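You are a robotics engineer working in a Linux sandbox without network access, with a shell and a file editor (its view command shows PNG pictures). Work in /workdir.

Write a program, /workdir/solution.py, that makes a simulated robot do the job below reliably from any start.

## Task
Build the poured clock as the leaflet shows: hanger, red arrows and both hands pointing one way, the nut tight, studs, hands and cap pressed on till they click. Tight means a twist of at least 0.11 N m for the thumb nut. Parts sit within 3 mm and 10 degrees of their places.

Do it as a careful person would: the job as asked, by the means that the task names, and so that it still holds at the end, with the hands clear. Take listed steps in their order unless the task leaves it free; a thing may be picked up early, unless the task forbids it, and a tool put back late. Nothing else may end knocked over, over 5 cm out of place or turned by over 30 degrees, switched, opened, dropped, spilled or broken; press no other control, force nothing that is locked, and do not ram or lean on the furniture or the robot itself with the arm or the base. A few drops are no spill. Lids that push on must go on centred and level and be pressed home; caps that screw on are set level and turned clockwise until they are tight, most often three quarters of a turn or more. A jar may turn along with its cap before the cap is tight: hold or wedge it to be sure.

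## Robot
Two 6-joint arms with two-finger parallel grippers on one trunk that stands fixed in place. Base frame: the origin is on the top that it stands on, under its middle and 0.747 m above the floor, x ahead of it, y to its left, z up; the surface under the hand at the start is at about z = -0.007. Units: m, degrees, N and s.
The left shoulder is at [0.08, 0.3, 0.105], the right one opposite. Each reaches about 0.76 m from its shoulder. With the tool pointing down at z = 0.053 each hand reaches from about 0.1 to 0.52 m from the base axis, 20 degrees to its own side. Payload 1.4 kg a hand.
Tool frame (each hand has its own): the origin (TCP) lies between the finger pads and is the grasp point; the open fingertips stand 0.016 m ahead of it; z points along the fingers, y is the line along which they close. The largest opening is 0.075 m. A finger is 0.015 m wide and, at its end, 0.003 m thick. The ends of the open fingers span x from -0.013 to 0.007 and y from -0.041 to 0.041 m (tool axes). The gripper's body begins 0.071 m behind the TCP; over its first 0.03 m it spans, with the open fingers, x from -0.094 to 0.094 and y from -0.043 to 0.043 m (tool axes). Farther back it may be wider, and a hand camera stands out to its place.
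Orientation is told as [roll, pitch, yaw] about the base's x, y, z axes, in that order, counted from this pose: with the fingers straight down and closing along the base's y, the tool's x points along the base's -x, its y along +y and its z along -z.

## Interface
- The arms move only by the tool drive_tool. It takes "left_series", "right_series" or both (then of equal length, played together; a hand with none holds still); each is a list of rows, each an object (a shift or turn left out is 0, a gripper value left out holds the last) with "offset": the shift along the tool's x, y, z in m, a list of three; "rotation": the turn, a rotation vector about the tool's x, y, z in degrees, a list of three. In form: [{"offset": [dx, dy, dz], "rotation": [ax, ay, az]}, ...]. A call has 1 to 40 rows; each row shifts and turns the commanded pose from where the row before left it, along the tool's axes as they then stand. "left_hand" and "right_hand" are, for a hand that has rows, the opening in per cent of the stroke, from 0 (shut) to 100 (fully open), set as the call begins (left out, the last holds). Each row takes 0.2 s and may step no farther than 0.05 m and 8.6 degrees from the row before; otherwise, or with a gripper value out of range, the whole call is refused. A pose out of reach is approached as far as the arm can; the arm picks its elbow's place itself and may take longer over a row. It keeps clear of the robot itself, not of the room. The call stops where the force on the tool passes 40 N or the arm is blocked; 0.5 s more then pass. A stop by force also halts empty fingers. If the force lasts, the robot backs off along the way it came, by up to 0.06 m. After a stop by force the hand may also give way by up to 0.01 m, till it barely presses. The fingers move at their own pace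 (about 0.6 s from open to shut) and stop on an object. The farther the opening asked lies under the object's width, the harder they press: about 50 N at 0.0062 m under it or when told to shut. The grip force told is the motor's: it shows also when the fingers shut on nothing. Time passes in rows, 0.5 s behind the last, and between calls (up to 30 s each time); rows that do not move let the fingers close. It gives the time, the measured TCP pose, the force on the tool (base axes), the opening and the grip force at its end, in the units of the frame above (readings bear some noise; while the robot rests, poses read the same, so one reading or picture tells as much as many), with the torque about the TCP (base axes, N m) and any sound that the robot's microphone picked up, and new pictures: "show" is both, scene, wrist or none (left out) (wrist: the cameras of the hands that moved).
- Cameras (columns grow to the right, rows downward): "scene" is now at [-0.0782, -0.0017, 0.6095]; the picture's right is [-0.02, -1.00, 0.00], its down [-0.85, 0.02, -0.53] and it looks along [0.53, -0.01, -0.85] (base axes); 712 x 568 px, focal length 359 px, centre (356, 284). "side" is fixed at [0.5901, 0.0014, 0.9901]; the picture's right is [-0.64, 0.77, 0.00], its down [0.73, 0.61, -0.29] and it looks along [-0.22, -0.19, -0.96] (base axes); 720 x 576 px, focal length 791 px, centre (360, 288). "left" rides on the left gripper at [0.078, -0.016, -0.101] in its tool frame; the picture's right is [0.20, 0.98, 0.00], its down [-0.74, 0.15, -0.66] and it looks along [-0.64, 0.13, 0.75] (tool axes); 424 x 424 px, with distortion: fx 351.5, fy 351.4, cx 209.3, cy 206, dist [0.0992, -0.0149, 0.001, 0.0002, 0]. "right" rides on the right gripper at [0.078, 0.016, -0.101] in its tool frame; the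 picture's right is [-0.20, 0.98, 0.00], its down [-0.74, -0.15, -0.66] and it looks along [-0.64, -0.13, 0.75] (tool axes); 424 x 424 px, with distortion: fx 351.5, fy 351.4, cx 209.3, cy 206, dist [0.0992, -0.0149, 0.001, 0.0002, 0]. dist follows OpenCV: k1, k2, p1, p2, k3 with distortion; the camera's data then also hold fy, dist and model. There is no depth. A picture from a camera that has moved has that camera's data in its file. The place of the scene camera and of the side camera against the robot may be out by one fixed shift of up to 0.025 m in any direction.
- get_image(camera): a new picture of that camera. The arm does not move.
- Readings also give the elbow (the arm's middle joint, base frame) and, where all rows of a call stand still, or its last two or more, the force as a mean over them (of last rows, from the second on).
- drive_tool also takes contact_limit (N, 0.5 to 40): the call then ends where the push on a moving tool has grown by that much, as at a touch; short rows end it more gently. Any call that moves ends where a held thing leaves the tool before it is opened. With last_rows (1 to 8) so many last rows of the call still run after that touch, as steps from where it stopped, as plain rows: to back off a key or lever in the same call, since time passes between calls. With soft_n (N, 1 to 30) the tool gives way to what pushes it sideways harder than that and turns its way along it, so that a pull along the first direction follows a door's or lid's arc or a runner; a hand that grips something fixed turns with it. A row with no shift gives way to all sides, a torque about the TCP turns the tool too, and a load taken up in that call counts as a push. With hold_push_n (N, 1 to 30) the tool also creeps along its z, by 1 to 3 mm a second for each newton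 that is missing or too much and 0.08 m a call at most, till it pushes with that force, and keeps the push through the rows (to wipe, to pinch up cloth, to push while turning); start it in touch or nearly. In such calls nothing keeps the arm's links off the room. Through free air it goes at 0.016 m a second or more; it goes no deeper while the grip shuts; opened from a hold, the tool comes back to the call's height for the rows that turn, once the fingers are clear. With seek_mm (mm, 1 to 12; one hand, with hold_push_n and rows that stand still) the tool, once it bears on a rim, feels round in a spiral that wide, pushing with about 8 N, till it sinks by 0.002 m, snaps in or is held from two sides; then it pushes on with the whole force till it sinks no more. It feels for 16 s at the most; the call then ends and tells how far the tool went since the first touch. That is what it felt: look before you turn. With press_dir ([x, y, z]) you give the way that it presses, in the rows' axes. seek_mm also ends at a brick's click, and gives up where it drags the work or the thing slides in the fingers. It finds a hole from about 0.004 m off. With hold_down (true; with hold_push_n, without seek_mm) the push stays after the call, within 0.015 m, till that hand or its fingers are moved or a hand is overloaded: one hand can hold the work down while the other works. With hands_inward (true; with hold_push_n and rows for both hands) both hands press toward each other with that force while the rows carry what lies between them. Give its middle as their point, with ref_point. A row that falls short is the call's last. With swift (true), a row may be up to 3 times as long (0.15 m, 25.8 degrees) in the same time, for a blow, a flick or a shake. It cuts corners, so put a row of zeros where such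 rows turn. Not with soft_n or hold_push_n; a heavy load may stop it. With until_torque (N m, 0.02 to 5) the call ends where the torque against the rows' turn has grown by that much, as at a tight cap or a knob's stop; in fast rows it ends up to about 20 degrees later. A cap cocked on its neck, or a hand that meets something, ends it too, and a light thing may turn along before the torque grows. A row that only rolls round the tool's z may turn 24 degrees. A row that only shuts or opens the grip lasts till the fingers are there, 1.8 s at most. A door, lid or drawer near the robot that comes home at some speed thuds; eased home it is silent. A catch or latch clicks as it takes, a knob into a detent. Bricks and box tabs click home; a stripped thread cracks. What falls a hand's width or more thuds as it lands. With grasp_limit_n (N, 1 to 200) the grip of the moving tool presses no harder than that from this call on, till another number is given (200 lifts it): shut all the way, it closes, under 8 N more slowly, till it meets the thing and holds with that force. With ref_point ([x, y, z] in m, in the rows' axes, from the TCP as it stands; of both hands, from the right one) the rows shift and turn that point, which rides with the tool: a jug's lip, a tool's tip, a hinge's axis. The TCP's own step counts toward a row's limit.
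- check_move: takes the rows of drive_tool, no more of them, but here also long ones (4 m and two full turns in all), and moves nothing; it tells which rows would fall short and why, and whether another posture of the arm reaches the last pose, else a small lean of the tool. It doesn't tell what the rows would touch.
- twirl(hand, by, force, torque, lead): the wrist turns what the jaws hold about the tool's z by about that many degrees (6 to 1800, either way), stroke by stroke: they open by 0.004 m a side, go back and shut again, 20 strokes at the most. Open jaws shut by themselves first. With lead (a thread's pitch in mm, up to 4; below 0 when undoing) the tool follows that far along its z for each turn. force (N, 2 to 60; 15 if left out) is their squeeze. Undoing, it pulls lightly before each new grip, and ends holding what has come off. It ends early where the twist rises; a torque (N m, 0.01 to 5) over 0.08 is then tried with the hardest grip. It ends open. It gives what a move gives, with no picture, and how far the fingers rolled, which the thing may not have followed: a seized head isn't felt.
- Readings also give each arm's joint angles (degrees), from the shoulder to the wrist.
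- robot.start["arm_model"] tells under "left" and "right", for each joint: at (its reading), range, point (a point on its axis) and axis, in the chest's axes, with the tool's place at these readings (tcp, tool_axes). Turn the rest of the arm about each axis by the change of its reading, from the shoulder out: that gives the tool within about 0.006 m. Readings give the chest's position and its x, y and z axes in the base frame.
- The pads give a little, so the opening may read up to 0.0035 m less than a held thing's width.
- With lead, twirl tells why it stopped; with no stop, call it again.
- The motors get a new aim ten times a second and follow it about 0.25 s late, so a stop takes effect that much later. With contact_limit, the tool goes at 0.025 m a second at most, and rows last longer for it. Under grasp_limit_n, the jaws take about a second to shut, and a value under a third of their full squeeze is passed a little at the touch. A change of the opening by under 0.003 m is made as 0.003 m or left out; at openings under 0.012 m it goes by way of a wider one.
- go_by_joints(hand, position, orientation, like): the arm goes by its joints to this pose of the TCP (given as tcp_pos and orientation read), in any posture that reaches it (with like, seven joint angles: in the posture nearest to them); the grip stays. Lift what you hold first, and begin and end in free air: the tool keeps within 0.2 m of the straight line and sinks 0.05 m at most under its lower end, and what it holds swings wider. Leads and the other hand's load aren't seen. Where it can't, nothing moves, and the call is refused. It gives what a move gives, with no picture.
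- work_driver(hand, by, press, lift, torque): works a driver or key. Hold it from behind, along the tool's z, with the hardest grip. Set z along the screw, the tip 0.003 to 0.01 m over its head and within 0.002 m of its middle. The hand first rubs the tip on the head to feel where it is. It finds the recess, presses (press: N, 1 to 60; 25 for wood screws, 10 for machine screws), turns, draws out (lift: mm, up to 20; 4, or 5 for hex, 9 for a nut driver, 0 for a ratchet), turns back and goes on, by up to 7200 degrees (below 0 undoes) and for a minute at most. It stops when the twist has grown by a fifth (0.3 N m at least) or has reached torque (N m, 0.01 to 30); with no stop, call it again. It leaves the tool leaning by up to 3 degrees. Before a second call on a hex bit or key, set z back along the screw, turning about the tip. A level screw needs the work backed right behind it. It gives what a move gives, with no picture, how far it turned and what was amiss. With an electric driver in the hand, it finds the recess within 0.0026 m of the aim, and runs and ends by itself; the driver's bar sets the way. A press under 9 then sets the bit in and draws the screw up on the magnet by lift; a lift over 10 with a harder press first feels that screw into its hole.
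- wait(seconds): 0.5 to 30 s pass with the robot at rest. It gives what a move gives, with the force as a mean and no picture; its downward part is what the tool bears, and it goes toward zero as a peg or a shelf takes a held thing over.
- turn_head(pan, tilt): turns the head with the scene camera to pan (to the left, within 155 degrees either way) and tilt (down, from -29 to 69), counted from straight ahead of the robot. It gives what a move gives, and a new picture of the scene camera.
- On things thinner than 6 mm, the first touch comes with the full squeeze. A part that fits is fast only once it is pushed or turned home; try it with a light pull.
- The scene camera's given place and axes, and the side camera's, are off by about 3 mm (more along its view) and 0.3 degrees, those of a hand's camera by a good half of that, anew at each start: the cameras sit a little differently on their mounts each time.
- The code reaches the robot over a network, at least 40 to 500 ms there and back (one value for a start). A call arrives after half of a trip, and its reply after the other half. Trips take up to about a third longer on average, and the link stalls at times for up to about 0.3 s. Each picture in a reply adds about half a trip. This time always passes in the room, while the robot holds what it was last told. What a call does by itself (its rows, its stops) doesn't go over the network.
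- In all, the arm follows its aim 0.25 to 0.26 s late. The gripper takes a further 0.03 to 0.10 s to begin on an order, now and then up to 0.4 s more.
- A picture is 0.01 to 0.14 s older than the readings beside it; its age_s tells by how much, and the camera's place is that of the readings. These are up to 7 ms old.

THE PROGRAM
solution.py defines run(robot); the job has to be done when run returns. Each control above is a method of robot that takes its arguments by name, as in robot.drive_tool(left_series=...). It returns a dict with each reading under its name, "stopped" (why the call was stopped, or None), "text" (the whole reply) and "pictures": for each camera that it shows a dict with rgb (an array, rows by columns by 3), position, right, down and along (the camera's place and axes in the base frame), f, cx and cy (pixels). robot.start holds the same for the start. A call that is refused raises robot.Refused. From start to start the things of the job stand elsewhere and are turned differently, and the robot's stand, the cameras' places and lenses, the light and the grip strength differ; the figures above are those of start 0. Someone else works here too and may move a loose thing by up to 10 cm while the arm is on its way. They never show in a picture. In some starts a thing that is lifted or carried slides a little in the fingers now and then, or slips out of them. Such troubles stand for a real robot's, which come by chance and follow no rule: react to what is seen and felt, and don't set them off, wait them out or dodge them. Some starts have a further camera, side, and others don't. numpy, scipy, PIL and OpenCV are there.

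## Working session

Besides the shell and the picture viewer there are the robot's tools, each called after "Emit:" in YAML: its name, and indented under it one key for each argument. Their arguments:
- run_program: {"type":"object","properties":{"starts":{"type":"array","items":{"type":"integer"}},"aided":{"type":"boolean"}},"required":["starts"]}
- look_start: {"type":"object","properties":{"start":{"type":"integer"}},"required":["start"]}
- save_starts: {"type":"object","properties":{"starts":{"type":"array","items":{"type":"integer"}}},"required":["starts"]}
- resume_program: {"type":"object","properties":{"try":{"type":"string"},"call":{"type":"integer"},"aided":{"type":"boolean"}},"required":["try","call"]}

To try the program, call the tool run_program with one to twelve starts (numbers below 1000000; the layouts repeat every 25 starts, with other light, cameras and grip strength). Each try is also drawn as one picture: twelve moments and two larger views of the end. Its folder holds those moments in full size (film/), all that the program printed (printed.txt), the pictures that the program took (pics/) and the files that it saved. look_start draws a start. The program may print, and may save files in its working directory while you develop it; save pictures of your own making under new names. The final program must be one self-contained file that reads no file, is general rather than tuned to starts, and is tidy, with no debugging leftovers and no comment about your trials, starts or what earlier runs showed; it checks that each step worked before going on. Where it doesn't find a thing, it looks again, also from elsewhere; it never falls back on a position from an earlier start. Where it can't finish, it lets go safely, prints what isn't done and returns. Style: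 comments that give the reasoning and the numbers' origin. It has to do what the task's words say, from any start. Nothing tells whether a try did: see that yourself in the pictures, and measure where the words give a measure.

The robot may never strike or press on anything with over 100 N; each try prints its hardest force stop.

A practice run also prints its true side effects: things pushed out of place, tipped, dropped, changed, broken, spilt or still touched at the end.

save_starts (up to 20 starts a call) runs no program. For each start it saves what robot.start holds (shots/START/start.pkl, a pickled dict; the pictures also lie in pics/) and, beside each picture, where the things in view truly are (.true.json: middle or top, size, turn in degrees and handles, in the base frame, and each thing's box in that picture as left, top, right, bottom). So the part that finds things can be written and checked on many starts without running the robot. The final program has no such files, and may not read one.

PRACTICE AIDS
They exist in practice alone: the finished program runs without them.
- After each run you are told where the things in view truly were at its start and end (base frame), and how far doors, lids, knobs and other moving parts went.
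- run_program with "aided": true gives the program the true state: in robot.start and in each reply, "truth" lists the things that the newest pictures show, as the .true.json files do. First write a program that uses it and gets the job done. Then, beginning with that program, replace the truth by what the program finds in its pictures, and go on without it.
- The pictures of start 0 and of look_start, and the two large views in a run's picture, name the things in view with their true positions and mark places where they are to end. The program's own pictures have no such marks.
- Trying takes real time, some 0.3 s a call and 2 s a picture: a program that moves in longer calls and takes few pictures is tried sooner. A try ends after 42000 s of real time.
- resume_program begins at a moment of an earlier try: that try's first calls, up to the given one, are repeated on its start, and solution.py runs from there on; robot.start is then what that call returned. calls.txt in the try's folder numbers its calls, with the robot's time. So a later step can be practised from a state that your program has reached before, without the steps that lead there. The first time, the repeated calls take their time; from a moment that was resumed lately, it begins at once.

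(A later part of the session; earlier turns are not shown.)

```bash
cd /workdir; cat src/a_base.py src/b_shapes.py src/i_planning.py
```

```text
"""Builds the poured clock of the leaflet.

The arms are soft and their readings are some degrees out, while the parts fit within
tenths of a millimetre. So one Kalman filter keeps the errors of both arms and of the
cameras together with the poses of all things, and every picture updates it by fitting the
things' edges. Each part is brought over its seat by that filter, finds the last half
millimetre by touch, and is looked at again before the next one is taken.

Lengths are millimetres and angles radians, except at the robot's interface.
"""
import contextlib
import copy
import itertools
import re

import cv2
import numpy as np
from numpy.linalg import inv, norm
from scipy.spatial import ConvexHull
from scipy.spatial.transform import Rotation

DEG = np.pi / 180
X, Y, Z = range(3)


class Trouble(Exception):
    """A step did not work out; it may be tried again."""


class Stopped(Trouble):
    """The robot ended a move early."""


class NoWay(Trouble):
    """Something stands between an arm and its goal."""


# ------------------------------------------------------------------ poses

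def shift(x=0.0, y=0.0, z=0.0):
    pose = np.eye(4)
    pose[:3, 3] = x, y, z
    return pose


def turn(axis, angle):
    """The pose turned about one axis; an array of angles gives an array of poses."""
    pose = np.tile(np.eye(4), np.shape(angle) + (1, 1))
    a, b = (axis + 1) % 3, (axis + 2) % 3
    pose[..., a, a] = pose[..., b, b] = np.cos(angle)
    pose[..., b, a] = np.sin(angle)
    pose[..., a, b] = -np.sin(angle)
    return pose


def twist(six):
    """Shift and rotation vector as a pose."""
    six = np.asarray(six, float)
    pose = np.tile(np.eye(4), six.shape[:-1] + (1, 1))
    pose[..., :3, :3] = Rotation.from_rotvec(six[..., 3:]).as_matrix()
    pose[..., :3, 3] = six[..., :3]
    return pose


def untwist(pose):
    return np.r_[pose[:3, 3], Rotation.from_matrix(pose[:3, :3]).as_rotvec()]


def apply(pose, points):
    return points @ np.swapaxes(pose[..., :3, :3], -1, -2) + pose[..., None, :3, 3]


def adjoint(pose):
    """Carries a small twist from the pose's own axes to the axes it is given in."""
    out = np.zeros((6, 6))
    out[:3, :3] = out[3:, 3:] = pose[:3, :3]
    out[:3, 3:] = np.cross(pose[:3, 3], pose[:3, :3].T).T
    return out


def wrap(angle):
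    return (angle + np.pi) % (2 * np.pi) - np.pi


def yaw_of(pose):
    return np.arctan2(pose[1, 0] - pose[0, 1], pose[0, 0] + pose[1, 1])


def tilt_of(pose):
    return np.arccos(np.clip(pose[2, 2], -1, 1))


def upright(pose):
    """The pose with its tilt taken out."""
    return shift(*pose[:3, 3]) @ turn(Z, yaw_of(pose))


# ------------------------------------------------------------------ arm kinematics

# Offset and axis of each joint, and the joints' ranges, as in robot.start["arm_model"].
# The fingers stand 44 mm off the last joint's axis.
LINKS = [((60, 0, 105), Z), ((20, 0, 0), Y), ((0, 0, 264), Y),
         ((-60, 0, 245), Y), ((0, 0, 74), X), ((0, 0, 0), Z)]
TCP = np.array([44, 0, 166.2])
ARM_Y = 300
RANGES = DEG * np.array([[-148, -88, 2, -88, -88, -118], [148, 118, 175, 88, 88, 118]])
STRAIGHT = np.arctan2(60, 245)          # the elbow's reading with the arm stretched out
STROKE = 75
DOWN = turn(Y, np.pi)                   # the tool's axes with the fingers straight down


def link_poses(side, joints):
    """Poses of the six links and of the tool; side is 1 for the left arm, -1 for the right."""
    pose, poses = shift(y=side * ARM_Y), []
    for k, (offset, axis) in enumerate(LINKS):
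        pose = pose @ shift(*offset) @ turn(axis, joints[..., k])
        poses.append(pose)
    return poses + [pose @ shift(*TCP)]


def joints_for(side, tool):
    """Closed-form joint angles with the elbow up; NaN where a pose is out of reach."""
    wrist = tool[..., :3, 3] - tool[..., :3, :3] @ TCP - LINKS[0][0] - [0, side * ARM_Y, 0]
    swivel = np.arctan2(wrist[..., 1], wrist[..., 0])
    hand = turn(Z, -swivel) @ tool
    pitch = np.arctan2(hand[..., 0, 2], hand[..., 2, 2]) % (2 * np.pi)
    out = norm(wrist[..., :2], axis=-1) - 20 - 74 * np.sin(pitch)
    up = wrist[..., 2] - 74 * np.cos(pitch)
    upper, fore = 264, np.hypot(245, 60)
    cosine = (out ** 2 + up ** 2 - upper ** 2 - fore ** 2) / (2 * upper * fore)
    bend = np.arccos(np.where(abs(cosine) < 1.004, np.clip(cosine, -1, 1), np.nan))
    shoulder = np.arctan2(out, up) - np.arctan2(fore * np.sin(bend), upper + fore * cosine)
    elbow = bend + STRAIGHT
    return np.stack([swivel, shoulder, elbow, pitch - shoulder - elbow,
                     np.arcsin(np.clip(-hand[..., 1, 2], -1, 1)),
                     np.arctan2(hand[..., 1, 0], hand[..., 1, 1])], -1)


def joint_room(joints):
    """How far the joint nearest to its end stop is from it; negative if out of reach."""
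    room = np.minimum(joints - RANGES[0], RANGES[1] - joints).min(-1)
    return np.nan_to_num(room, nan=-1.0)
# ------------------------------------------------------------------ shapes

TABLE, GREY, DARK, PAPER, WOOD, GOLD, RED, BLUE = range(8)      # colour classes


def box(x0, x1, y0, y1):
    (x0, x1), (y0, y1) = sorted((x0, x1)), sorted((y0, y1))
    return np.array([[x0, y0], [x1, y0], [x1, y1], [x0, y1]], float)


def circle(diameter, x=0.0, y=0.0, corners=32):
    """A polygon whose sides touch the circle."""
    angle = (np.arange(corners) + 0.5) * 2 * np.pi / corners
    return [x, y] + diameter / 2 / np.cos(np.pi / corners) * np.c_[np.cos(angle), np.sin(angle)]


def grid(xs, ys):
    return np.array(list(itertools.product(xs, ys)), float)


def at_height(outline, z):
    return np.c_[outline, np.full(len(outline), z)]


class Shape:
    """What a thing looks like: edge points, convex solids and spots of known colour."""

    def __init__(self, spacing):
        self.spacing = spacing
        self.edges = np.zeros((0, 13))      # point, direction, both faces' normals, is it sharp
        self.spots = np.zeros((0, 5))       # point, colour class, weight (below 0: not this class)
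        self.solids = []                    # each as its planes' equations and its corners
        self.corners = np.zeros((0, 3))

    @property
    def middle(self):
        return (self.corners.min(0) + self.corners.max(0)) / 2

    def line(self, start, end, left=(0, 0, 1), right=(0, 0, 1), sharp=True):
        way = np.subtract(end, start)
        count = max(1, round(norm(way) / self.spacing))
        points = start + np.outer((np.arange(count) + 0.5) / count, way)
        rest = np.tile(np.r_[way / norm(way), left, right, sharp], (count, 1))
        self.edges = np.r_[self.edges, np.c_[points, rest]]
        return self

    def mark(self, outline, z):
        """An outline on a level face: a print or the mouth of a hole."""
        points = at_height(outline, z)
        for start, end in zip(points, np.roll(points, -1, 0)):
            self.line(start, end)
        return self

    def bore(self, diameter, height, x=0.0, y=0.0):
        """A hole right through: one sees the near half of its top and the far half of its foot."""
        outline = circle(diameter, x, y, 24)
        for start, end in zip(outline, np.roll(outline, -1, 0)):
            inward = [*([x, y] - (start + end) / 2), 0]
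            self.line([*start, height], [*end, height], (0, 0, 1), inward, False)
            self.line([*start, 0], [*end, 0], (0, 0, -1), inward, False)
        return self

    def solid(self, corners):
        self.solids.append((np.unique(ConvexHull(corners).equations.round(5), axis=0), corners))
        self.corners = np.r_[self.corners, corners]
        return self

    def loft(self, levels):
        """A convex body through (outline, height, sharp) levels. Edges that are not sharp,
        or have no contrast across them, count only where they form the silhouette."""
        rings = np.array([at_height(outline, z) for outline, z, _ in levels])
        ahead = np.roll(rings, -1, 1)
        faces = np.cross(ahead[:-1] - rings[:-1], rings[1:] - rings[:-1])
        faces /= norm(faces, axis=2, keepdims=True)
        lid = np.broadcast_to([0.0, 0.0, 1.0], faces[:1].shape)
        faces = np.r_[-lid, faces, lid]
        for level, k in np.ndindex(rings.shape[:2]):
            below, above = faces[level], faces[level + 1]
            self.line(rings[level, k], ahead[level, k], below[k], above[k], levels[level][2])
            if level:
                self.line(rings[level - 1, k], rings[level, k], below[k - 1], below[k], False)
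        return self.solid(rings[:, ::max(1, rings.shape[1] // 16)].reshape(-1, 3))

    def prism(self, outline, z0, z1, sharp_top=True):
        return self.loft([(outline, z0, False), (outline, z1, sharp_top)])

    def lathe(self, profile):
        return self.loft([(circle(diameter), z, False) for diameter, z in profile])

    def colour(self, kind, points, z, weight=1.0):
        points = at_height(np.reshape(points, (-1, 2)), z)
        rest = np.tile([kind, weight / len(points)], (len(points), 1))
        self.spots = np.r_[self.spots, np.c_[points, rest]]
        return self

    def arrow(self, half_width, base, tip, z, weight):
        outline = np.array([[-half_width, base], [half_width, base], [0, tip]])
        return self.mark(outline, z).colour(RED, 0.3 * outline + 0.7 * outline.mean(0), z, weight)


# All sizes below were measured by fitting these shapes to close pictures of the kit.
# Each thing's origin is under its axis, and its arrow or tip points along +y.

def holder_shape():
    shape = Shape(4).prism(box(-85, 85, -75, 100), 0, 11.7).arrow(11.8, 80.4, 97.1, 12, 0.5)
    bracket = [(34.7, -34.7), (34.7, 34.7), (14.1, 34.7), (14.1, 28.8),
               (28.8, 28.8), (28.8, -28.8), (14.1, -28.8), (14.1, -34.7)]
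    for sx in (-1, 1):
        shape.mark(np.multiply(bracket, [sx, 1]), 18.2)
        bars = [box(sx * 28.8, sx * 34.7, -34.7, 34.7)]
        for sy in (-1, 1):
            shape.prism(circle(13.7, sx * 46.1, sy * 46.1), 12, 33)
            bars.append(box(sx * 14.1, sx * 28.8, sy * 28.8, sy * 34.7))
        for bar in bars:
            shape.solid(np.r_[at_height(bar, 12), at_height(bar, 18.2)])
    plate = np.r_[grid((-73, 73), (-63, -25, 12, 50, 88)), grid((-30, 30), (-63, 88)), [[0, 62]]]
    around = np.r_[grid((-99, 99), (-55, 12, 80)), grid((-65, 0, 65), (-89, 114))]
    return shape.colour(GREY, plate, 12).colour(GREY, around, 12, -0.7)


def board_shape():
    shape = Shape(4).prism(box(-90, 90, -110, 110), 0, 7.6).prism(box(-80, 80, -42, -18), 8, 18)
    for y in (20, 50):
        shape.prism(box(-19.9, 79.7, y - 3.8, y + 3.8), 8, 17.7)
    for x in (-60, -20, 20, 60):
        shape.mark(circle(6.6, x, -30, 16), 18)
    for name in ("hanger", "rubber washer", "steel washer", "thumb nut"):
        for diameter, top in ((12, 17.7), (6, 24.5)):           # a pedestal and its peg
            outline = circle(diameter, *ON_BOARD[name][:2], 8)
            shape.solid(np.r_[at_height(outline, 8), at_height(outline, top)])
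    wood = np.r_[grid((-80, 80), (-100, -60, 0, 60, 100)), grid((-30, 25), (-55, 0, 100))]
    around = np.r_[grid((-104, 104), (-90, 0, 90)), grid((-70, 0, 70), (-124, 124))]
    return shape.colour(WOOD, wood, 8).colour(WOOD, around, 8, -0.7)


def dial_shape():
    shape = Shape(3).prism(circle(150, corners=96), 0, 5).mark(circle(8.6), 5)
    for hour in range(12):
        outline = box(-1.2, 1.2, 56.9, 69.2) if hour % 3 else circle(6.5, 0, 60, 24)
        shape.mark(outline @ turn(Z, hour * 30 * DEG)[:2, :2], 5)
    shape.colour(BLUE, np.r_[circle(125, corners=12), circle(40, corners=5)], 5)
    shape.colour(BLUE, circle(178, corners=12), 5, -0.7).colour(BLUE, [0, 37.5], 5, -0.3)
    shape.colour(GOLD, circle(124, corners=12) @ turn(Z, 15 * DEG)[:2, :2], 5, 0.01)
    return shape.arrow(6.1, 33.1, 46, 5, 0.5)


def movement_shape():
    def square(inset):                  # 56 mm wide; chamfers stand in for its rounded edges
        corners = circle(2 * (2.75 - inset), corners=8)
        return corners + 25.25 * np.sign(corners)

    shape = Shape(2).loft([(square(inset), z, False)
                           for inset, z in ((1.8, 0), (0, 1.8), (0, 15.3), (1.8, 17.1))])
    for (_, z0), (diameter, z1) in zip([(0, 17.2)] + SHAFT, SHAFT):
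        shape.prism(circle(diameter, corners=16), z0, z1, False)
    shape.colour(DARK, np.r_[grid((-20, 20), (-20, 0, 20)), [[0, -20]]], 17.1)
    shape.colour(GOLD, [0, 0], 25, 0.01)
    return shape.colour(DARK, circle(104, corners=10), 10, -1).arrow(7.4, 16, 26.5, 17.2, 0.8)


def washer_shape(diameter, height, kind):
    shape = Shape(1).prism(circle(diameter, corners=48), 0, height, False)
    shape.bore(8.6, height).colour(kind, circle(diameter / 2 + 4.3, corners=8), height)
    return shape.colour(kind, circle(diameter + 12, corners=8), height / 2, -0.7)


def nut_shape():
    shape = Shape(1).prism(circle(22.5, corners=48), 0, 8).mark(circle(8.5), 8)
    return shape.colour(GOLD, circle(16, corners=8), 8).colour(GOLD, circle(40, corners=8), 4, -0.7)


def hanger_shape():
    shape = Shape(1.5).prism(box(-11, 11, -12, 46), 0, 1.2, False)
    shape.prism(box(-5.9, 5.9, 46, 60), 0, 1.2, False)
    shape.bore(8.6, 1.2).bore(5.3, 1.2, 0, 53)
    shape.colour(GREY, grid((-7, 7), (-7, 10, 25, 40)), 1.2)
    return shape.colour(GREY, grid((-17, 17), (-7, 10, 25, 40)), 0, -0.7)


def hand_shape(hole, half_width, widest, length, kind):
    blade = [(3, 6), (half_width, widest), (0, length), (-half_width, widest), (-3, 6)]
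    shape = Shape(1.5).prism(circle(15), 0, 6.5).mark(circle(hole, corners=24), 6.5)
    shape.prism(np.array(blade), 0, 1.3, False)
    along = np.linspace(12, 0.87 * length, 5)
    shape.colour(kind, grid([0], along), 1.3, 0.6).colour(kind, circle(10, corners=6), 6.5, 0.4)
    return shape.colour(kind, grid((-13, 13), along), 0, -0.7)


def knob_shape(profile, kind):
    """A stud or the cap: 12 mm wide and round."""
    top = profile[-1][1]
    shape = Shape(1).lathe(profile).colour(kind, circle(5, corners=6), top)
    shape.colour(kind, circle(10, corners=6), profile[0][1])
    return shape.colour(kind, circle(30, corners=8), top - 5, -0.7)


def leaflet_shape():
    """An A3 sheet that leans back on its foot; the origin is under its front edge."""
    foot, top = box(-210, 210, 0, 136), box(-210, 210, 134, 136)
    shape = Shape(6).loft([(foot, 0, False), (top, 265, False)])
    shape.solid(np.r_[at_height(box(-210, 210, 0, 195), 0), at_height(foot, 3)])
    for part in (0.07, 0.36, 0.65, 0.94):
        y, z = [134 * part - 1], 265 * part
        shape.colour(PAPER, grid(np.linspace(-195, 195, 7), y), z, 0.25)
        shape.colour(PAPER, grid((-232, 232), y), z, -0.08)
    shape.colour(PAPER, grid((-150, 0, 150), [145]), 287, -0.2)
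    return shape.colour(TABLE, grid(np.linspace(-195, 195, 7), [-14]), 0, 0.4)


def finger_outline(opening):
    """Lines of both fingers that their camera sees against the background, in tool axes."""
    lines = ([(6, 0, 13.8), (-3.2, 0, 13.8)],
             [(-4.23, 0, 13.8), (-20.4, 0.29, -4), (-36.4, 1.4, -22), (-51.55, 2.5, -38)],
< truncated lines 356-390 >
... {"movement": (12, 2.5, -2), "hanger": (17.1, 9, 4.5), "rubber washer": (18.3, 11, 5),
         "dial": (21.2, 15, 12.5), "steel washer": (26.2, 7, 4), "thumb nut": (33.5, 2.8, -2),
         "stud": (0.4, 2.4, -3), "hour hand": (39, 4, -2), "minute hand": (45.4, 4.2, -2),
         "cap": (52.2, 2.5, -3)}
NUT_DOWN = 27.7                         # the nut's height on the movement when it is tight


def resting_poses(thing):
    """How a thing can rest on a level face: upright, and a knob also on its side or head."""
    if thing.name not in KNOBS:
        return [np.eye(4)]
    height = thing.shape.corners[:, Z].max()
    return [np.eye(4), shift(z=6) @ turn(Y, np.pi / 2) @ shift(z=-height / 2),
            shift(z=height) @ turn(Y, np.pi)]
# ------------------------------------------------------------------ choosing grips

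# For each part: its width between the pads, and the height on it at which it is held.
HOLDS = {"movement": (56, 10.5), "hanger": (22, -1.2), "rubber washer": (24, -0.3),
         "dial": (5, 2.5), "steel washer": (20, -1), "thumb nut": (22.5, 3), "stud": (12, 11),
         "hour hand": (15, 3.5), "minute hand": (15, 4.8), "cap": (12, 6)}
TURNS = turn(Z, np.arange(0, 360, 10) * DEG)
REGRASP = 4                             # the cost of setting a part down to take it anew
RIM_WAY = 38                            # the fingers come at the dial's rim from this far
RIM_DROP = 9.5                          # and this far over it, to keep the lower one off the table


def gap_for(name):
    """The opening with which the fingers go round a part."""
    return HOLDS[name][0] + (27 if name == "dial" else 11)


def pinch(height, leans):
    """Tool poses that have a point of the z axis 3.5 mm inside the fingers' lowest corner."""
    point = np.zeros(np.shape(leans) + (6,))
    point[..., X], point[..., Z] = np.clip(1.5 + 3 * np.sin(2 * leans), -0.5, 4), FINGER[0, 0] - 3.5
    tools = leaning(0, leans) @ twist(-point)
    tools[..., Z, 3] += height + 2 * np.cos(leans)
    return tools


def grips(name):
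    """Tool poses in a part's axes, and their costs when turned about its axis by TURNS."""
    if name == "dial":
        # It is wider than the stroke, so it is pinched at its rim with the hand on its side.
        skews, sides = grid((-20, 0, 20, 35), (-1, 1)).T
        tools = (shift(-68, 0, 2.5) @ leaning(-skews * sides * DEG, np.pi / 2)
                 @ turn(Z, sides * np.pi / 2))
        return tools, np.outer(((skews - 4) / 25) ** 2, np.ones(len(TURNS)))
    tools = pinch(HOLDS[name][1], np.r_[-40:40:4, 40:66:2] * DEG)
    ways = np.zeros(len(TURNS))
    if name in KNOBS:
        # One that has fallen over is taken and set down with the hand leaning opposite ways.
        # The fingertips' corners then have to stay within both its side and its end.
        leans = np.outer([-1, 1], np.r_[42:66:3, 70:125:10, 126:142:3, 150, 165]).ravel() * DEG
        over = leaning(0, leans)
        corners = apply(over, np.array([[-4, 0, 16.5], [7, 0, 16.5]]))
        over[:, X, 3] = np.sign(leans) * (5.2 - abs(corners[..., X]).max(1))
        over[:, Z, 3] = np.where(abs(leans) < 95 * DEG, HOLDS[name][1] - 4.5 - corners[..., Z].min(1),
                                 SHAPES[name].corners[:, Z].max() - 1 - corners[..., Z].max(1))
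        return np.r_[tools, over], np.repeat([0, 2], [len(tools), len(over)])[:, None] + ways
    if name == "movement":
        ways[np.arange(len(TURNS)) % 9 > 0] = np.inf
    elif name == "hanger":              # by its edges, beside the hole or clear of the movement
        ways[1:] = np.inf
        places = [shift(y=y) @ TURNS[way] for y in (4, 38) for way in (9, 27)]
        return (np.concatenate([place @ tools for place in places]),
                np.repeat([0, 0, 1.5, 1.5], len(tools))[:, None] + ways)
    elif name.endswith("hand"):         # one finger would stand over the blade
        ways = 1.2 * (abs(TURNS[:, 0, 0]) > 0.6)
    return tools, np.tile(ways, (len(tools), 1))


def rim_tip(angle):
    return shift(-75) @ turn(Y, angle) @ shift(75, 0, RIM_DROP)


def attitudes(name, taking):
    """How a grip may be tipped against a part that lies free, with the costs. The closing
    pads then tip the part likewise."""
    if name == "dial":                  # so steep that the gripper's body clears the table
        return [(rim_tip(angle), (2 * angle) ** 4) for angle in DEG * np.arange(13, 36, 3)]
    options, middle = [(np.eye(4), 0)], HOLDS[name][1]
    if taking and middle < 3.5:         # off its pedestal, the fingers can't reach below it
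        options.append((shift(z=3.5 - middle), 6))
    if taking and name in PRESSED + ("thumb nut",):     # rolled a little, the hand reaches farther
        options += [(shift(z=middle) @ turn(X, angle * DEG) @ shift(z=abs(angle) / 20 - middle),
                     3 + (angle / 16) ** 2) for angle in np.r_[-32:0:8, 8:33:8]]
    return options


class Station:
    """A place where a part is taken up or set down, turned by any of TURNS. The part has to
    go straight up or down below the height top, and is let go of under the height end;
    the hand makes for the height aim."""

    def __init__(self, parent, local, tips, top=0.0, end=1.2, aim=-2.0, lying=np.eye(4)):
        self.parent, self.local, self.lying = parent, local, lying
        self.top, self.end, self.aim = top, end, aim
        self.tips, self.tip_costs = (np.array(each) for each in zip(*tips))
        self.poses = local @ TURNS @ lying
        # The hand's heading for [way of the grip, turn of the part].
        steps = np.arange(len(TURNS))
        self.heading = (steps[:, None] * (lying[Z, Z] > 0.5) + steps) % len(TURNS)
        self.barred = np.zeros(len(TURNS))          # inf where the part can't lie so
        self.onward = np.zeros(len(TURNS))          # the cost of the rest of its way
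        self.is_seat = False


class Planner(Finder):
    def awkwardness(self, arm, relief, tools, gap, lift, spare=3 * DEG):
        """Cost of working at these tool poses and up to lift over them; inf if impossible."""
        flat = tools.reshape(-1, 4, 4)
        cost = np.full(len(flat), np.inf)
        # Where the camera or the gripper's back would be under the table, nothing else counts.
        backs = apply(flat, np.array([[100, 0, -90], [-93, 0, -71]]))[..., Z].min(1)
        some = np.flatnonzero(backs > self.table.pose[Z, 3])
        joints = arm.joints_at(np.array([flat[some], raised(flat[some], lift)]))
        room = np.minimum(joint_room(joints), np.nan_to_num(joints[..., 2]) - STRAIGHT).min(0)
        fine = room > spare
        if fine.any():
            flat, joints, room = flat[some[fine]], joints[0, fine], room[fine]
            crowding = relief.crowding(arm, flat, gap)
            cost[some[fine]] = (np.where(crowding >= BLOCKED, np.inf, 0.7 * crowding)
                                + 4 * np.exp((STRAIGHT - joints[:, 2]) / (16 * DEG))
                                + 2 * np.exp(-room / (5 * DEG)) + 0.1 * (joints[:, 4:] ** 2).sum(1)
                                + 2 * (1 + flat[:, Z, Z]))
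        return cost.reshape(tools.shape[:-2])

    def station_costs(self, arm, relief, part, station, tools, spare=3 * DEG):
        """Costs of the grips at a station as [grip, heading, tip]."""
        low = (station.end if station.top else 0) + 2.5 * (part is arm.held)
        tools = raised(station.parent.pose @ station.poses[:, None] @ station.tips
                       @ tools[:, None, None], low)
        gap = gap_for(part.name)
        cost = self.awkwardness(arm, relief, tools, gap, station.top + 10 - low, spare)
        if part.name == "dial":
            cost = np.maximum(cost, self.awkwardness(arm, relief, tools @ shift(z=-RIM_WAY),
                                                     gap, 20, spare))
        return cost + station.tip_costs

    def station_of(self, part):
        """Where the part is now."""
        top = 50 if part.name == "dial" else 0 if part.root is part else 7
        on_movement = part.within(self.kit["movement"])[:3, 3]
        if part.name != "movement" and norm(on_movement[:2]) < 6:
            top = SHAFT[-1][1] - on_movement[Z]
        return Station(part, np.eye(4), attitudes(part.name, True), top, 0)

    def free_spots(self, part):
        """Clear places on the table: between the arms, and in easy reach of each."""
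        relief, floor = self.relief(self.arms[0], [part]), self.table.pose[Z, 3]
        room = Relief.CELL * cv2.distanceTransform(np.uint8(relief.heights[0] < floor + 1),
                                                   cv2.DIST_L2, 5)[::5, ::5]
        points = Relief.ORIGIN + 5 * Relief.CELL * np.argwhere(room >= 0)
        room = room.ravel() - norm(part.shape.corners[:, :2], axis=1).max()
        merit, spots = np.where(room > 15, np.minimum(room, 80), -np.inf), []
        for wish in [(280, 0)] * 2 + [(330, 330), (330, -330)] * 2:
            best = np.argmax(merit - 0.25 * norm(points - wish, axis=1))
            spots.append(points[best])
            merit[norm(points - points[best], axis=1) < 110] = -np.inf
        return spots

    def rests(self, part, seat):
        """Where the part can be set down on its way, to be taken with another grip or hand."""
        tips = attitudes(part.name, False)
        if part.name == "dial":
            return [Station(self.table, raised(self.kit["puck"].within(self.table), 35), tips, 0, 3)]
        if part.name == "hanger":       # it can't be taken off the table, and won't lie on a post
            rest = Station(seat.parent, seat.local, tips, seat.top, seat.end, seat.aim)
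            rest.barred[abs(TURNS[:, 0, :2]).max(1) < 0.9] = np.inf
            return [rest]
        if part.name.endswith("washer"):
            return [Station(self.kit["board"], shift(*ON_BOARD[part.name][:2], 18), tips, 7, 3, 0)]
        ways = resting_poses(part)[:1 if tilt_of(part.pose) < 0.7 and part.root.parent is self.table else 2]
        return [Station(self.table, shift(*spot), tips, lying=lying) for spot in self.free_spots(part)
                for lying in ways + [way @ turn(Z, np.pi) for way in ways[1:]]]

    def plan(self, part, seats, detour=False):
        """The stations on the part's way with their onward costs, by value iteration, and
        the best first grip as its cost, its arm and its pose in the part's axes."""
        tools, own = grips(part.name)
        reliefs = [self.relief(arm, [part]) for arm in self.arms]

        def costs(station):             # [arm, grip, heading, tip]
            return np.array([self.station_costs(arm, relief, part, station, tools)
                             for arm, relief in zip(self.arms, reliefs)])

        def carried():                  # [arm, grip, way]
            return own + np.min([(table + station.onward).min(-1)
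                                 for station, table in tables.items()], 0)

        here = self.station_of(part)
        first = costs(here)
        tables = {seat: costs(seat).min(-1)[..., seat.heading] for seat in seats}
        if detour or (first + carried()[..., None]).min() > first.min() + REGRASP + 4:
            rests = self.rests(part, seats[0])
            for rest in rests:
                rest.onward[:] = np.inf
                tables[rest] = costs(rest).min(-1)[..., rest.heading]
            for _ in range(3):
                onward = REGRASP + carried()[..., None]
                for rest in rests:
                    rest.onward = rest.barred + (tables[rest] + onward).min((0, 1, 2))
        total = first + carried()[..., None]
        poses = TURNS[:, None] @ here.tips @ tools[:, None, None]

        def likeness(pose):
            return np.exp(-(norm(poses[..., :3, :3] - pose[:3, :3], axis=(3, 4)) / 0.4) ** 2)

        for arm, tool in self.failed:
            total[self.arms.index(arm)] += 1.5 * likeness(inv(part.pose) @ tool)
        for tries in range(200):        # near the robot, its own check has the last word
            side, grip, way, tip = np.unravel_index(total.argmin(), total.shape)
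            arm, pose = self.arms[side], poses[grip, way, tip]
            if total.min() == np.inf or isinstance(part.parent, Arm):
                break
            self.make_way_for(arm)
            around = [shift(*step) for step in circle(12 if tries < 20 else 4, corners=4)] + [shift(z=11)]
            if arm.allows(arm.joints_at(around @ part.pose @ pose)):
                break
            total[side] += likeness(pose)
            total[side, grip, way, tip] = np.inf
        log("plan", part.name, self.arms[side].name, "lean", round(tilt_of(tools[grip] @ DOWN) / DEG), "way", way, "tip", tip, "cost", total.min().round(1), "pick", first.min().round(1), len(tables), "stations")  #dev
        return list(tables), total.min(), arm, pose

    def choose_place(self, arm, stations):
        """The best station for the held part as it truly sits in the fingers, and the pose
        in the axes of the station's parent to which it is brought."""
        part = arm.held
        grip, relief = inv(part.within(arm)), self.relief(arm)
        ahead = -grip[:2, 3] if part.name == "dial" else [grip[Y, Y], -grip[X, Y]]
        way = round(np.arctan2(ahead[Y], ahead[X]) / (10 * DEG)) % len(TURNS)
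        best = np.inf, None, None
        for station in stations:
            heading = station.heading[way]
            cost = station.onward[:, None] + self.station_costs(
                arm, relief, part, station, (TURNS[-way] @ grip)[None], 0.3 * DEG)[0, heading]
            step, tip = np.unravel_index(cost.argmin(), cost.shape)
            if cost.min() < best[0]:
                best = (cost.min(), station,
                        station.poses[heading[step]] @ station.tips[tip] @ TURNS[-way])
        return best[1:]

    def seats(self, part):
        """Where the part belongs; a stud may go into any free hole."""
        z, *heights = SEATS[part.name]
        level = [(turn(Y, 10 * DEG * (part.name == "dial")), 0)]    # as tipped as its hole allows
        if part.name == "movement":
            seats = [Station(self.kit["holder"], shift(z=z), level, 6.2, *heights)]
        elif part.name == "stud":
            holes = [TURNS[k] @ shift(0, 60, z) for k in (0, 9, 18, 27)]
            taken = [stud.local[:2, 3] for stud in self.studs if stud in self.done]
            seats = [Station(self.kit["dial"], hole, level, 4.6, *heights) for hole in holes
                     if all(norm(hole[:2, 3] - other) > 10 for other in taken)]
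        else:
            # Screwing the nut down drags these two clockwise by a few degrees.
            ahead = turn(Z, {"hanger": 2, "dial": 3}.get(part.name, 0) * DEG)
            seats = [Station(self.kit["movement"], shift(z=z) @ ahead, level, SHAFT[-1][1] - z, *heights)]
        for seat in seats:
            seat.is_seat = True
            seat.onward[1:] = 0 if part.name in ROUND else np.inf
        return seats
```

```bash
cd /workdir; cat src/j_handling.py
```

```text
# ------------------------------------------------------------------ taking and setting down

GRASP_TOLERANCE = (1.5, 1.5, 1.2)       # about the scatter with which the soft joints come to rest
PUSHES = (2, 8, 14, 20, 25, 29, 32)     # N; push fits take 5 to about 25
MOST_WRIST_TORQUE = 4500                # N mm; it winds the soft wrist up by 26 degrees
# The heights over their seats at which the small parts can catch.
LEDGES = {name: [top - SEATS[name][0] for _, top in SHAFT] for name in ON_BOARD} | {"stud": [4.4]}
TIGHT = 0.16                            # N m; the task asks for 0.11


class Handler(Planner):
    def above(self, arm, tool, height):
        """The tool raised. At the end of the arm's reach it also comes nearer, close to the
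        robot it goes ahead, and failing that it rises less."""
        inward = (arm.axis - tool[:2, 3]) / norm(arm.axis - tool[:2, 3])
        drifts = [*np.outer([0, 0.15, 0.3, 0.6], inward), (0.4, 0), (0.9, 0), -0.9 * inward]
        for share, drift in itertools.product((1, 0.7, 0.4), drifts):
            pose = shift(*np.multiply([*drift, share], height)) @ tool
            joints = arm.joints_at(pose)
            if (joint_room(joints) > DEG and self.walls.crowding(arm, pose[None], 0) < BLOCKED
                    and arm.allows(joints[None])):
                return pose
        return raised(tool, 10)

    def rise(self, arm, straight, more=22):
        clear = self.above(arm, arm.pose, straight + 4)
        arm.follow([*between(arm.pose, clear, 6), *between(clear, self.above(arm, clear, more), 9)],
                   False)

    def expect(self, arm, *things):
        """Looks, and makes sure of these things or of something that lies on them."""
        seen = self.look(arm)
        for thing in things:
            if not any(other is thing or other.rests_on(thing) for other in seen):
                raise Trouble(f"the {thing.name} is not seen where it should be")

    def close_in(self, arm, goal, tolerance):
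        """Moves and looks until the tool is within the tolerance of goal(). The joints stick
        and slip, so each try is a new draw; the tolerance widens a little with each."""
        for attempt in range(7):
            arm.move(goal())
            self.look(arm)
            miss = goal()[:3, 3] - arm.pose[:3, 3]
            log("   miss", miss)  #dev
            if (abs(miss) < np.multiply(tolerance, 1 + 0.12 * attempt)).all():
                return
        if norm(miss) > 4:
            raise Trouble(f"the {arm.name} hand does not get to where it is sent")

    @staticmethod
    def holds(arm, part):
        """The pads give, so the opening reads up to 3.5 mm under the width."""
        return -4.2 < arm.opening - HOLDS[part.name][0] < 2.5

    def shut(self, arm, part, force=200):
        arm.set_opening(0, grasp_limit_n=15 if part.name == "rubber washer" else force)
        if arm.opening > HOLDS[part.name][0]:
            arm.set_opening(0)
        if not self.holds(arm, part):
            raise Trouble(f"the fingers did not close on the {part.name}")

    def grasp(self, part, arm, grip):
        top, gap = self.station_of(part).top, gap_for(part.name)
        self.travel(arm, self.above(arm, part.pose @ grip, max(30, top + 12)), gap + 8)
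        self.expect(arm, part)
        arm.move(raised(part.pose @ grip, 10), opening=gap)
        self.look(arm)
        self.close_in(arm, lambda: part.pose @ grip, GRASP_TOLERANCE)
        self.shut(arm, part)
        if part.root is not part:
            part.root.loosen(doubt(0.3, 0, 0, 0.2))
        # The closing pads push the part to their middle and turn its faces along theirs.
        local = part.within(arm)
        across, middle = local[Y, :3], np.array([*grip[:2, 3] * (part.name == "hanger"),
                                                 max(0, HOLDS[part.name][1])])
        face = np.round(across) if part.name in ("movement", "hanger") else across * [1, 1, 0]
        part.hand_over(arm, shift(*middle - across * (local @ [*middle, 1])[Y])
                       @ twist([0, 0, 0, *np.cross(face / norm(face), across)]) @ shift(*-middle))
        part.loosen(doubt(0.4, 0.25, 1, 1))
        arm.held = part

    def take(self, part, arm, grip):
        top = self.station_of(part).top
        self.grasp(part, arm, grip)
        self.rise(arm, top)
        self.look(arm)
        log("   in hand", untwist(grip @ part.within(arm)) * [1, 1, 1, 57, 57, 57])  #dev

    @staticmethod
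    def rocking(dial):
        """The dial's rim is taken with the hand pitched, and the closing fingers rock it up
        over the puck's far edge, 113 mm away. Gives the shift with which the hand follows."""
        normal = dial[:3, Z]
        sine = norm(normal[:2])
        return 113 * np.r_[normal[:2] / sine * (1 - normal[Z]), sine] - RIM_DROP * normal

    def take_dial(self, dial, arm, grip):
        self.travel(arm, dial.pose @ grip @ shift(z=-RIM_WAY), gap_for("dial"))
        self.expect(arm, dial)
        self.close_in(arm, lambda: dial.pose @ grip @ shift(z=10 - RIM_WAY), 2)
        self.close_in(arm, lambda: dial.pose @ grip, 1.8)
        normal = grip[:3, Y] * np.sign(grip[Z, Y])
        ahead = turn(Z, np.arctan2(normal[Y], normal[X]))
        dial.put(arm, inv(grip) @ ahead @ rim_tip(np.arccos(normal[Z])) @ inv(ahead), doubt(3, 0.7, 1, 2.5))
        arm.held = dial
        half = shift(*self.rocking(dial.pose) / 2)
        start = arm.pose
        arm.move(half @ start, 10, opening=14)
        arm.move(half @ half @ start, 10, opening=0, grasp_limit_n=200)     # before it can slide off
        self.shut(arm, dial)
        self.kit["puck"].loosen(doubt(2))
        self.rise(arm, 0)
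        self.look(arm)

    def lower(self, arm, station, place):
        """Feeds the held part down to place(). The holes have tenths of a millimetre to spare,
        less than the arm can aim; so a part that catches is eased in, or lifted and set again."""
        part, bias = arm.held, np.zeros(3)

        def tool(height):
            return shift(*bias) @ raised(place(), height) @ inv(part.within(arm))

        def offset():
            self.look(arm)
            log("   off", (part.pose - place())[:3, 3])  #dev
            return (part.pose - place())[:3, 3]

        self.close_in(arm, lambda: tool(station.top + 5), (1.2, 1.2, 2.5))
        off, caught = (part.pose - place())[:3, 3], False
        for _ in range(16):
            target = max(station.aim, off[Z] - (6 if caught else 9))
            heights = np.arange(target, off[Z] + 4 * caught, 2.5)[::-1]
            if caught:
                heights = [off[Z] + 5] * 2 + [*heights]
            arm.follow([tool(height) for height in heights], False)
            off = offset()
            bias = np.clip(bias - 0.3 * off * [1, 1, 0], -2.5, 2.5)
            caught, ledge = off[Z] > target + 3, off[Z]
            # If it looks centred, the error lies along the line of sight.
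            sight = (part.pose - arm.camera.pose)[:3, 3]
            ways = [sight, -sight] if norm(off[:2]) < 0.8 else [-off, off] if norm(off[:2]) < 2 else [-off]
            for way in ways:
                if caught and off[Z] > station.end and not arm.clicked:
                    self.ease_in(arm, np.arctan2(way[Y], way[X]))
                    log("   off ~")  #dev
                    off = offset()
                    caught = off[Z] > ledge - 1.5
            if off[Z] <= station.end and target < station.aim + 2 or arm.clicked:
                if norm(off[:2]) > (4 if part.name in KNOBS + ("movement",) else 8):
                    raise Trouble(f"the {part.name} went down beside its place")
                return
            # A picture tells little of a small part's distance; the edge that it rests on does.
            miss = min(np.subtract(LEDGES.get(part.name, [99]), off[Z]), key=abs)
            if caught and station.is_seat and abs(miss) < 2.8:
                part.hand_over(arm, inv(part.pose) @ shift(*miss * sight[Z] * sight / (sight @ sight)) @ part.pose)
                log("   off ledge", round(miss, 1))  #dev
        raise Trouble(f"the {part.name} does not go into its place")

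    @staticmethod
    def ease_in(arm, heading):
        """Slides a part over the edge it has caught on, tipped so that one side dips in and
        stops it at the right place, and levels it there. A peg dips its front, a ring its back."""
        part = arm.held
        if part.name == "movement":             # corner first
            corner = yaw_of(part.pose) + np.pi / 4
            heading = corner + np.pi / 2 * round((heading - corner) / (np.pi / 2))
        ahead, across = turn(Z, heading)[:3, :2].T
        tip = (4 if part.name in ("movement", "stud") else -4) * DEG
        force, tipped, twisted = np.array([[0, 0.7, 1.4, 1.8, 1.8, 1.4, 1.2, 1.2, 1.2, 1.2, 0.5, 0],
                                           [0.6, 1, 1, 1, 1, 0.5, 0, 0, 0, 0, 0, 0],
                                           [0, 0, 0, 0, 0, 2, 2, 0.7, -0.7, -2, 0, 0]])[..., None]
        arm.push(part.pose[:3, 3], force * ahead - [0, 0, 4], tipped * tip * across + twisted * [0, 0, DEG])

    def press(self, arm):
        """Pushes the held part down with a slight wobble, ever harder, until it clicks."""
        wobble = 1.2 * DEG * np.array([[1, 0, 0], [0, 1, 0], [-1, 0, 0], [0, -1, 0], [0, 0, 0]])
        point, start, force = arm.held.pose[:3, 3], arm.joints, 2
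        # The studs' holes lie outside the holder's posts, so the clock would tip. A push toward
        # the middle sets the movement against the far bracket, where friction then locks it.
        inward = 3.5 / 60 * (self.kit["dial"].pose[:3, 3] - point) * [1, 1, 0]
        lever = norm((link_poses(arm.side, start)[3][:3, 3] - point)[:2])
        for harder in PUSHES:
            if not arm.clicked and harder * lever < MOST_WRIST_TORQUE:
                forces = inward - np.outer(np.linspace(force, harder, 5), [0, 0, 1])
                arm.push(point, forces, wobble, start)
                force = harder
        log("   press", force, arm.clicked, round(lever))  #dev
        arm.push(point, np.outer(np.linspace(force, 0, 5), [0, 0, -1]), start=start)
        if arm.clicked:
            self.done.append(arm.held)

    def put(self, arm, station, local):
        part = arm.held
        if not station:
            raise Trouble(f"the {part.name} can't be set down as it is held")

        if part.name == "dial" and not station.is_seat:
            local = shift(*self.rocking(local)) @ local

        def place():
            return station.parent.pose @ local

        self.travel(arm, self.above(arm, raised(place(), station.top + 6) @ inv(part.within(arm)), 14))
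        self.expect(arm, *[] if station.parent is self.table else [station.parent.root])
        arm.clicked = False
        self.lower(arm, station, place)
        if station.is_seat and part.name in PRESSED:
            self.press(arm)
        self.let_go(arm, station)

    def let_go(self, arm, station):
        part, arm.held = arm.held, None
        part.hand_over(station.parent)
        if part.name != "dial":
            arm.set_opening(gap_for(part.name) + 2)
            self.rise(arm, station.top, 28)
        else:
            if station.is_seat:
                arm.set_opening(23)     # the lower finger just clears the holder's posts
            else:
                half, start = shift(*self.rocking(part.pose) / -2), arm.pose
                arm.move(half @ start, 8, free=False)
                arm.move(half @ half @ start, 8, free=False, opening=14)
                arm.set_opening(gap_for("dial"))
            arm.move(arm.pose @ shift(z=-RIM_WAY), 6, free=False)
            self.rise(arm, 0, 50)
        self.settle(part, station, arm)

    def settle(self, part, station, arm):
        """Finds where a part that was let go of has come to rest: in place, or caught over it."""
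        spin = turn(Z, yaw_of(inv(station.local) @ part.local @ inv(station.lying)))
        yaw = 0 if part.name in ROUND and station.is_seat else 3
        caught = station.parent, part.local, doubt(1, 2, 3, yaw)
        part.put(station.parent, station.local @ spin @ station.lying,
                 doubt(0.35 if station.top else 2, 0.3, 0.3, yaw, station.lying))
        part.root.loosen(doubt(0.3, 0, 0, 0.2, part.root.local))
        if station.is_seat and part.name.endswith("washer"):
            self.look(arm)              # it was seen going down round the shaft, and can't leave it
        elif not self.confirm(part, arm):
            if not (self.last and self.try_poses(self.last, part, [caught])[0] > 0):
                raise Trouble(f"the {part.name} is not seen where it was set down")

    def strokes(self, point, opening, without):
        """The arm that can turn farthest about the vertical through a point, and its tool's
        poses about that point, counter-clockwise and 8 degrees apart."""
        best = 0, None, None
        for arm in self.arms:
            relief = self.relief(arm, without)
            for lean in (0, 10, -10, 20, 30, 40):
                tools = turn(Z, np.arange(0, 720, 8) * DEG) @ pinch(1.5, lean * DEG)
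                cost = self.awkwardness(arm, relief, shift(*point) @ tools, opening, 8)
                ends = np.flatnonzero(np.isinf(cost))
                for first, last in zip(ends + 1, ends[1:]):
                    merit = (1 / (1 + 0.1 * cost[first:last])).sum()
                    if last - first > 3 and merit > best[0]:
                        best = merit, arm, tools[first:last]
        if not best[0]:
            raise Trouble("no hand can turn there")
        return best[1:]

    def align_dial(self, least):
        """Turns the loose dial on the shaft with the open fingertips, unless its arrow is
        between that angle and 6 degrees counter-clockwise of the movement's. Gives the angle."""
        dial, movement = self.kit["dial"], self.kit["movement"]
        for attempt in range(4):
            angle = yaw_of(dial.within(movement))
            log("   spin", round(angle / DEG, 1)), log_truth(dial)  #dev
            if least < angle < 6 * DEG:
                break
            arm, tools = self.strokes(raised(dial.pose, 5)[:3, 3], 72, [dial])
            span = 8 * DEG * (len(tools) - 2)
            # The fingers slip a little, so each try goes farther.
            swing = np.clip(2 * DEG - angle - np.sign(angle) * (1 + 2 * attempt) * DEG, -span, span)
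            first = turn(Z, -swing / 2) @ tools[len(tools) // 2]

            def tool(height=5):
                return shift(*raised(dial.pose, 5 + height)[:3, 3]) @ first

            self.travel(arm, self.above(arm, tool(0), 45), 72)
            self.expect(arm, dial)
            self.close_in(arm, tool, (1.5, 1.5, 2.5))
            arm.move(tool(-3), 3)
            top, force = raised(dial.pose, 5)[:3, 3], [0, 0, -7]
            arm.push(top, np.outer([0.5, 1, 1], force))         # now both fingers bear
            angles = np.r_[np.linspace(0, swing, 3 + int(abs(swing) / (6 * DEG))), [swing] * 3]
            shares = [1] * (len(angles) - 2) + [0.5, 0]
            arm.push(top, np.outer(shares, force), np.outer(angles, [0, 0, 1]))
            dial.hand_over(dial.parent, turn(Z, 0.7 * swing))
            dial.loosen(doubt(yaw=5))
            self.rise(arm, 30)
            if not self.confirm(dial):
                raise Trouble("the dial's arrow is not seen")
        if abs(angle := yaw_of(dial.within(movement))) > 7 * DEG:
            raise Trouble("the dial does not follow the fingers")
        return angle

    def tighten(self):
        """Screws the nut down in strokes about the true vertical, until two strokes in a row
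        end on its torque. It has 6 mm to go with a pitch of 1 mm."""
        nut, movement, dial = (self.kit[name] for name in ("thumb nut", "movement", "dial"))
        gap = gap_for(nut.name)
        arm, tools = self.strokes(raised(movement.pose, NUT_DOWN + 3.5)[:3, 3], gap, [nut])
        turned, stops, back, limit = 0, 0, None, -4.5 * DEG

        def grips(height):
            return shift(*raised(nut.pose, 3.5 + height)[:3, 3]) @ tools

        while turned < 12 * 360:
            if back is None:
                self.travel(arm, self.above(arm, grips(0)[-1], 35), gap)
            else:
                arm.follow([*between(arm.pose, grips(6)[back]), *grips(6)[back:]], False)
            self.expect(arm, movement.root)
            drift, height = yaw_of(dial.within(movement)), nut.within(movement)[Z, 3] - NUT_DOWN
            log("   stroke", turned, stops, f"height {height:.1f} drift {drift / DEG:.1f}"), log_truth(nut, dial)  #dev
            if stops >= 2 and height < 1.5:
                return self.rise(arm, 30)
            if drift < limit and not stops and height > 0.5:    # the loose dial creeps along
                self.rise(arm, 30)
                limit = min(limit, self.align_dial(-2 * DEG) - DEG)
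                turned, back = turned + 200, None
                continue
            self.close_in(arm, lambda: grips(0)[-1], (1.5, 1.5, 1.5))
            self.shut(arm, nut, 7)      # slowly: a jerk would turn the movement under the dial
            arm.drive([arm.aim], 0, grasp_limit_n=200)
            # A light push starts the thread; near the end short rows keep the stop gentle.
            way = grips(-4 if height > 4.5 else -2.5)[::-1]
            if height < 1.5:
                way = np.concatenate([between(*ends, turn_step=4.5 * DEG) for ends in zip(way, way[1:])])
            try:
                arm.follow(way, False, until_torque=TIGHT)
                stops = 0
            except Stopped as stop:
                stops += "torque" in str(stop)
            arm.set_opening(gap)
            back = norm(tools[:, :3, :3] - arm.pose[:3, :3], axis=(1, 2)).argmin()
            angle = 8 * (len(tools) - 1 - back)
            turned += max(angle, 100)
            nut.hand_over(movement, shift(z=-np.clip(height, 0, angle / 360)))
            nut.loosen(doubt(0.05, 0.3))
            dial.loosen(doubt(0.1, 0, 0, 1))
            movement.loosen(doubt(0.3, 0, 0, 0.3))
        raise Trouble("the thumb nut does not get tight")
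```

```bash
cd /workdir; cat src/k_job.py
```

```text
# ------------------------------------------------------------------ the job

class Job(Handler):
    def is_home(self, part):
        """Whether the part sits in its seat, within about half of what the task allows."""
        for seat in self.seats(part):
            error = inv(seat.local) @ part.within(seat.parent)
            if part.name == "thumb nut":            # anywhere on the thread
                error[Z, 3] = max(error[Z, 3], 0)
            if (norm(error[:3, 3]) < 2 and tilt_of(error) < 6 * DEG and part.parent is seat.parent
                    and (part.name in ROUND + ("dial",) or abs(yaw_of(error)) < 4 * DEG)):
                return True
        return False

    def carry(self, part):
        """Brings the part to its seat, or one station nearer to it."""
        seats = self.seats(part)
        if isinstance(part.parent, Arm):
            arm, stations = part.parent, seats
        else:
            stations, cost, arm, grip = self.plan(part, seats)
            if cost == np.inf:
                raise Trouble(f"no hand can take the {part.name}")
            self.failed.append((arm, part.pose @ grip))
            (self.take_dial if part.name == "dial" else self.take)(part, arm, grip)
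            self.failed.clear()
            log_truth(part), checkpoint(self, "held " + part.name)  #dev
        station, local = self.choose_place(arm, stations)
        if not station:
            station, local = self.choose_place(arm, self.plan(part, seats, detour=True)[0])
        self.put(arm, station, local)
        if station.is_seat and part.name in PRESSED and part not in self.done:
            self.press_again(part, station)
        log_truth(part), checkpoint(self, "put " + part.name)  #dev

    def press_again(self, part, seat):
        """The grip in which the part came was too slanted or too deep to press it home."""
        _, cost, arm, grip = self.plan(part, [seat])
        if cost < np.inf:
            self.grasp(part, arm, raised(grip, 0.7))
            arm.clicked = False
            self.press(arm)
        if part not in self.done:
            raise Trouble(f"the {part.name} did not click")
        self.let_go(arm, seat)

    def withdraw(self):
        """Gets the hands out of whatever they were doing."""
        for arm in self.arms:
            if arm.held and not self.holds(arm, arm.held):
                print(f"the {arm.held.name} has left the fingers")
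                part, arm.held = arm.held, None
                parent, z = self.support(part.pose[:3, 3], part)
                pose = upright(part.pose)
                pose[Z, 3] = z
                part.put(parent, inv(parent.pose) @ pose, doubt(6, 0.3, 0.5, 10))
            if not self.is_parked(arm):
                if not arm.held:
                    arm.set_opening(arm.opening + 12)
                    if abs(arm.pose[Z, Y]) > 0.7:           # a finger may be under the dial
                        arm.move(arm.pose @ shift(z=-RIM_WAY), 6, free=False)
                self.rise(arm, 35)

    def mount(self, part):
        troubles = 0
        for _ in range(14):
            try:
                if self.unsure:
                    self.withdraw()
                    self.locate(self.kit["holder"])
                    if not isinstance(part.parent, Arm) and part not in self.done:
                        self.locate(part)
                    self.unsure = False
                if part in self.done:
                    return
                if part.name in PRESSED or not self.is_home(part):
                    self.carry(part)
                    continue
                if part.name == "dial":
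                    self.align_dial(-2 * DEG)
                elif part.name == "thumb nut":
                    self.tighten()
                self.done.append(part)
            except Trouble as trouble:
                print(trouble)
                log("TROUBLE", trouble)  #dev
                self.unsure, troubles = True, troubles + 1
                checkpoint(self, "trouble")  #dev
                if troubles > 6:
                    break
                if troubles > DEV.patience: break  #dev
        raise Trouble(f"the {part.name} could not be put in its place")

    def clear_hands(self):
        """Sets down what a hand still holds, and takes both hands out of the way."""
        with contextlib.suppress(Trouble):
            self.withdraw()
            for arm in self.arms:
                if arm.held:
                    rests = self.rests(arm.held, self.seats(arm.held)[0])
                    self.put(arm, *self.choose_place(arm, rests))
        for arm in self.arms:
            with contextlib.suppress(Trouble):
                if arm.held:
                    arm.held = None
                    self.withdraw()
                self.park(arm)

    def build(self):
        parts = [thing for name in SEATS for thing in self.things if thing.name == name]
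        try:
            if self.kit["holder"].parent: self.survey = int  #dev
            self.survey()
            checkpoint(self, "surveyed")  #dev
            for part in parts:
                if part.name == DEV.until: break  #dev
                self.unsure |= not part.parent
                self.mount(part)
        except Trouble as trouble:
            print(f"Stopping: {trouble}.")
        self.clear_hands()
        left = [part.name for part in parts if part not in self.done]
        print("Not done: " + ", ".join(left) if left else "The clock is built.")


def run(robot):
    Job(robot).build()
```

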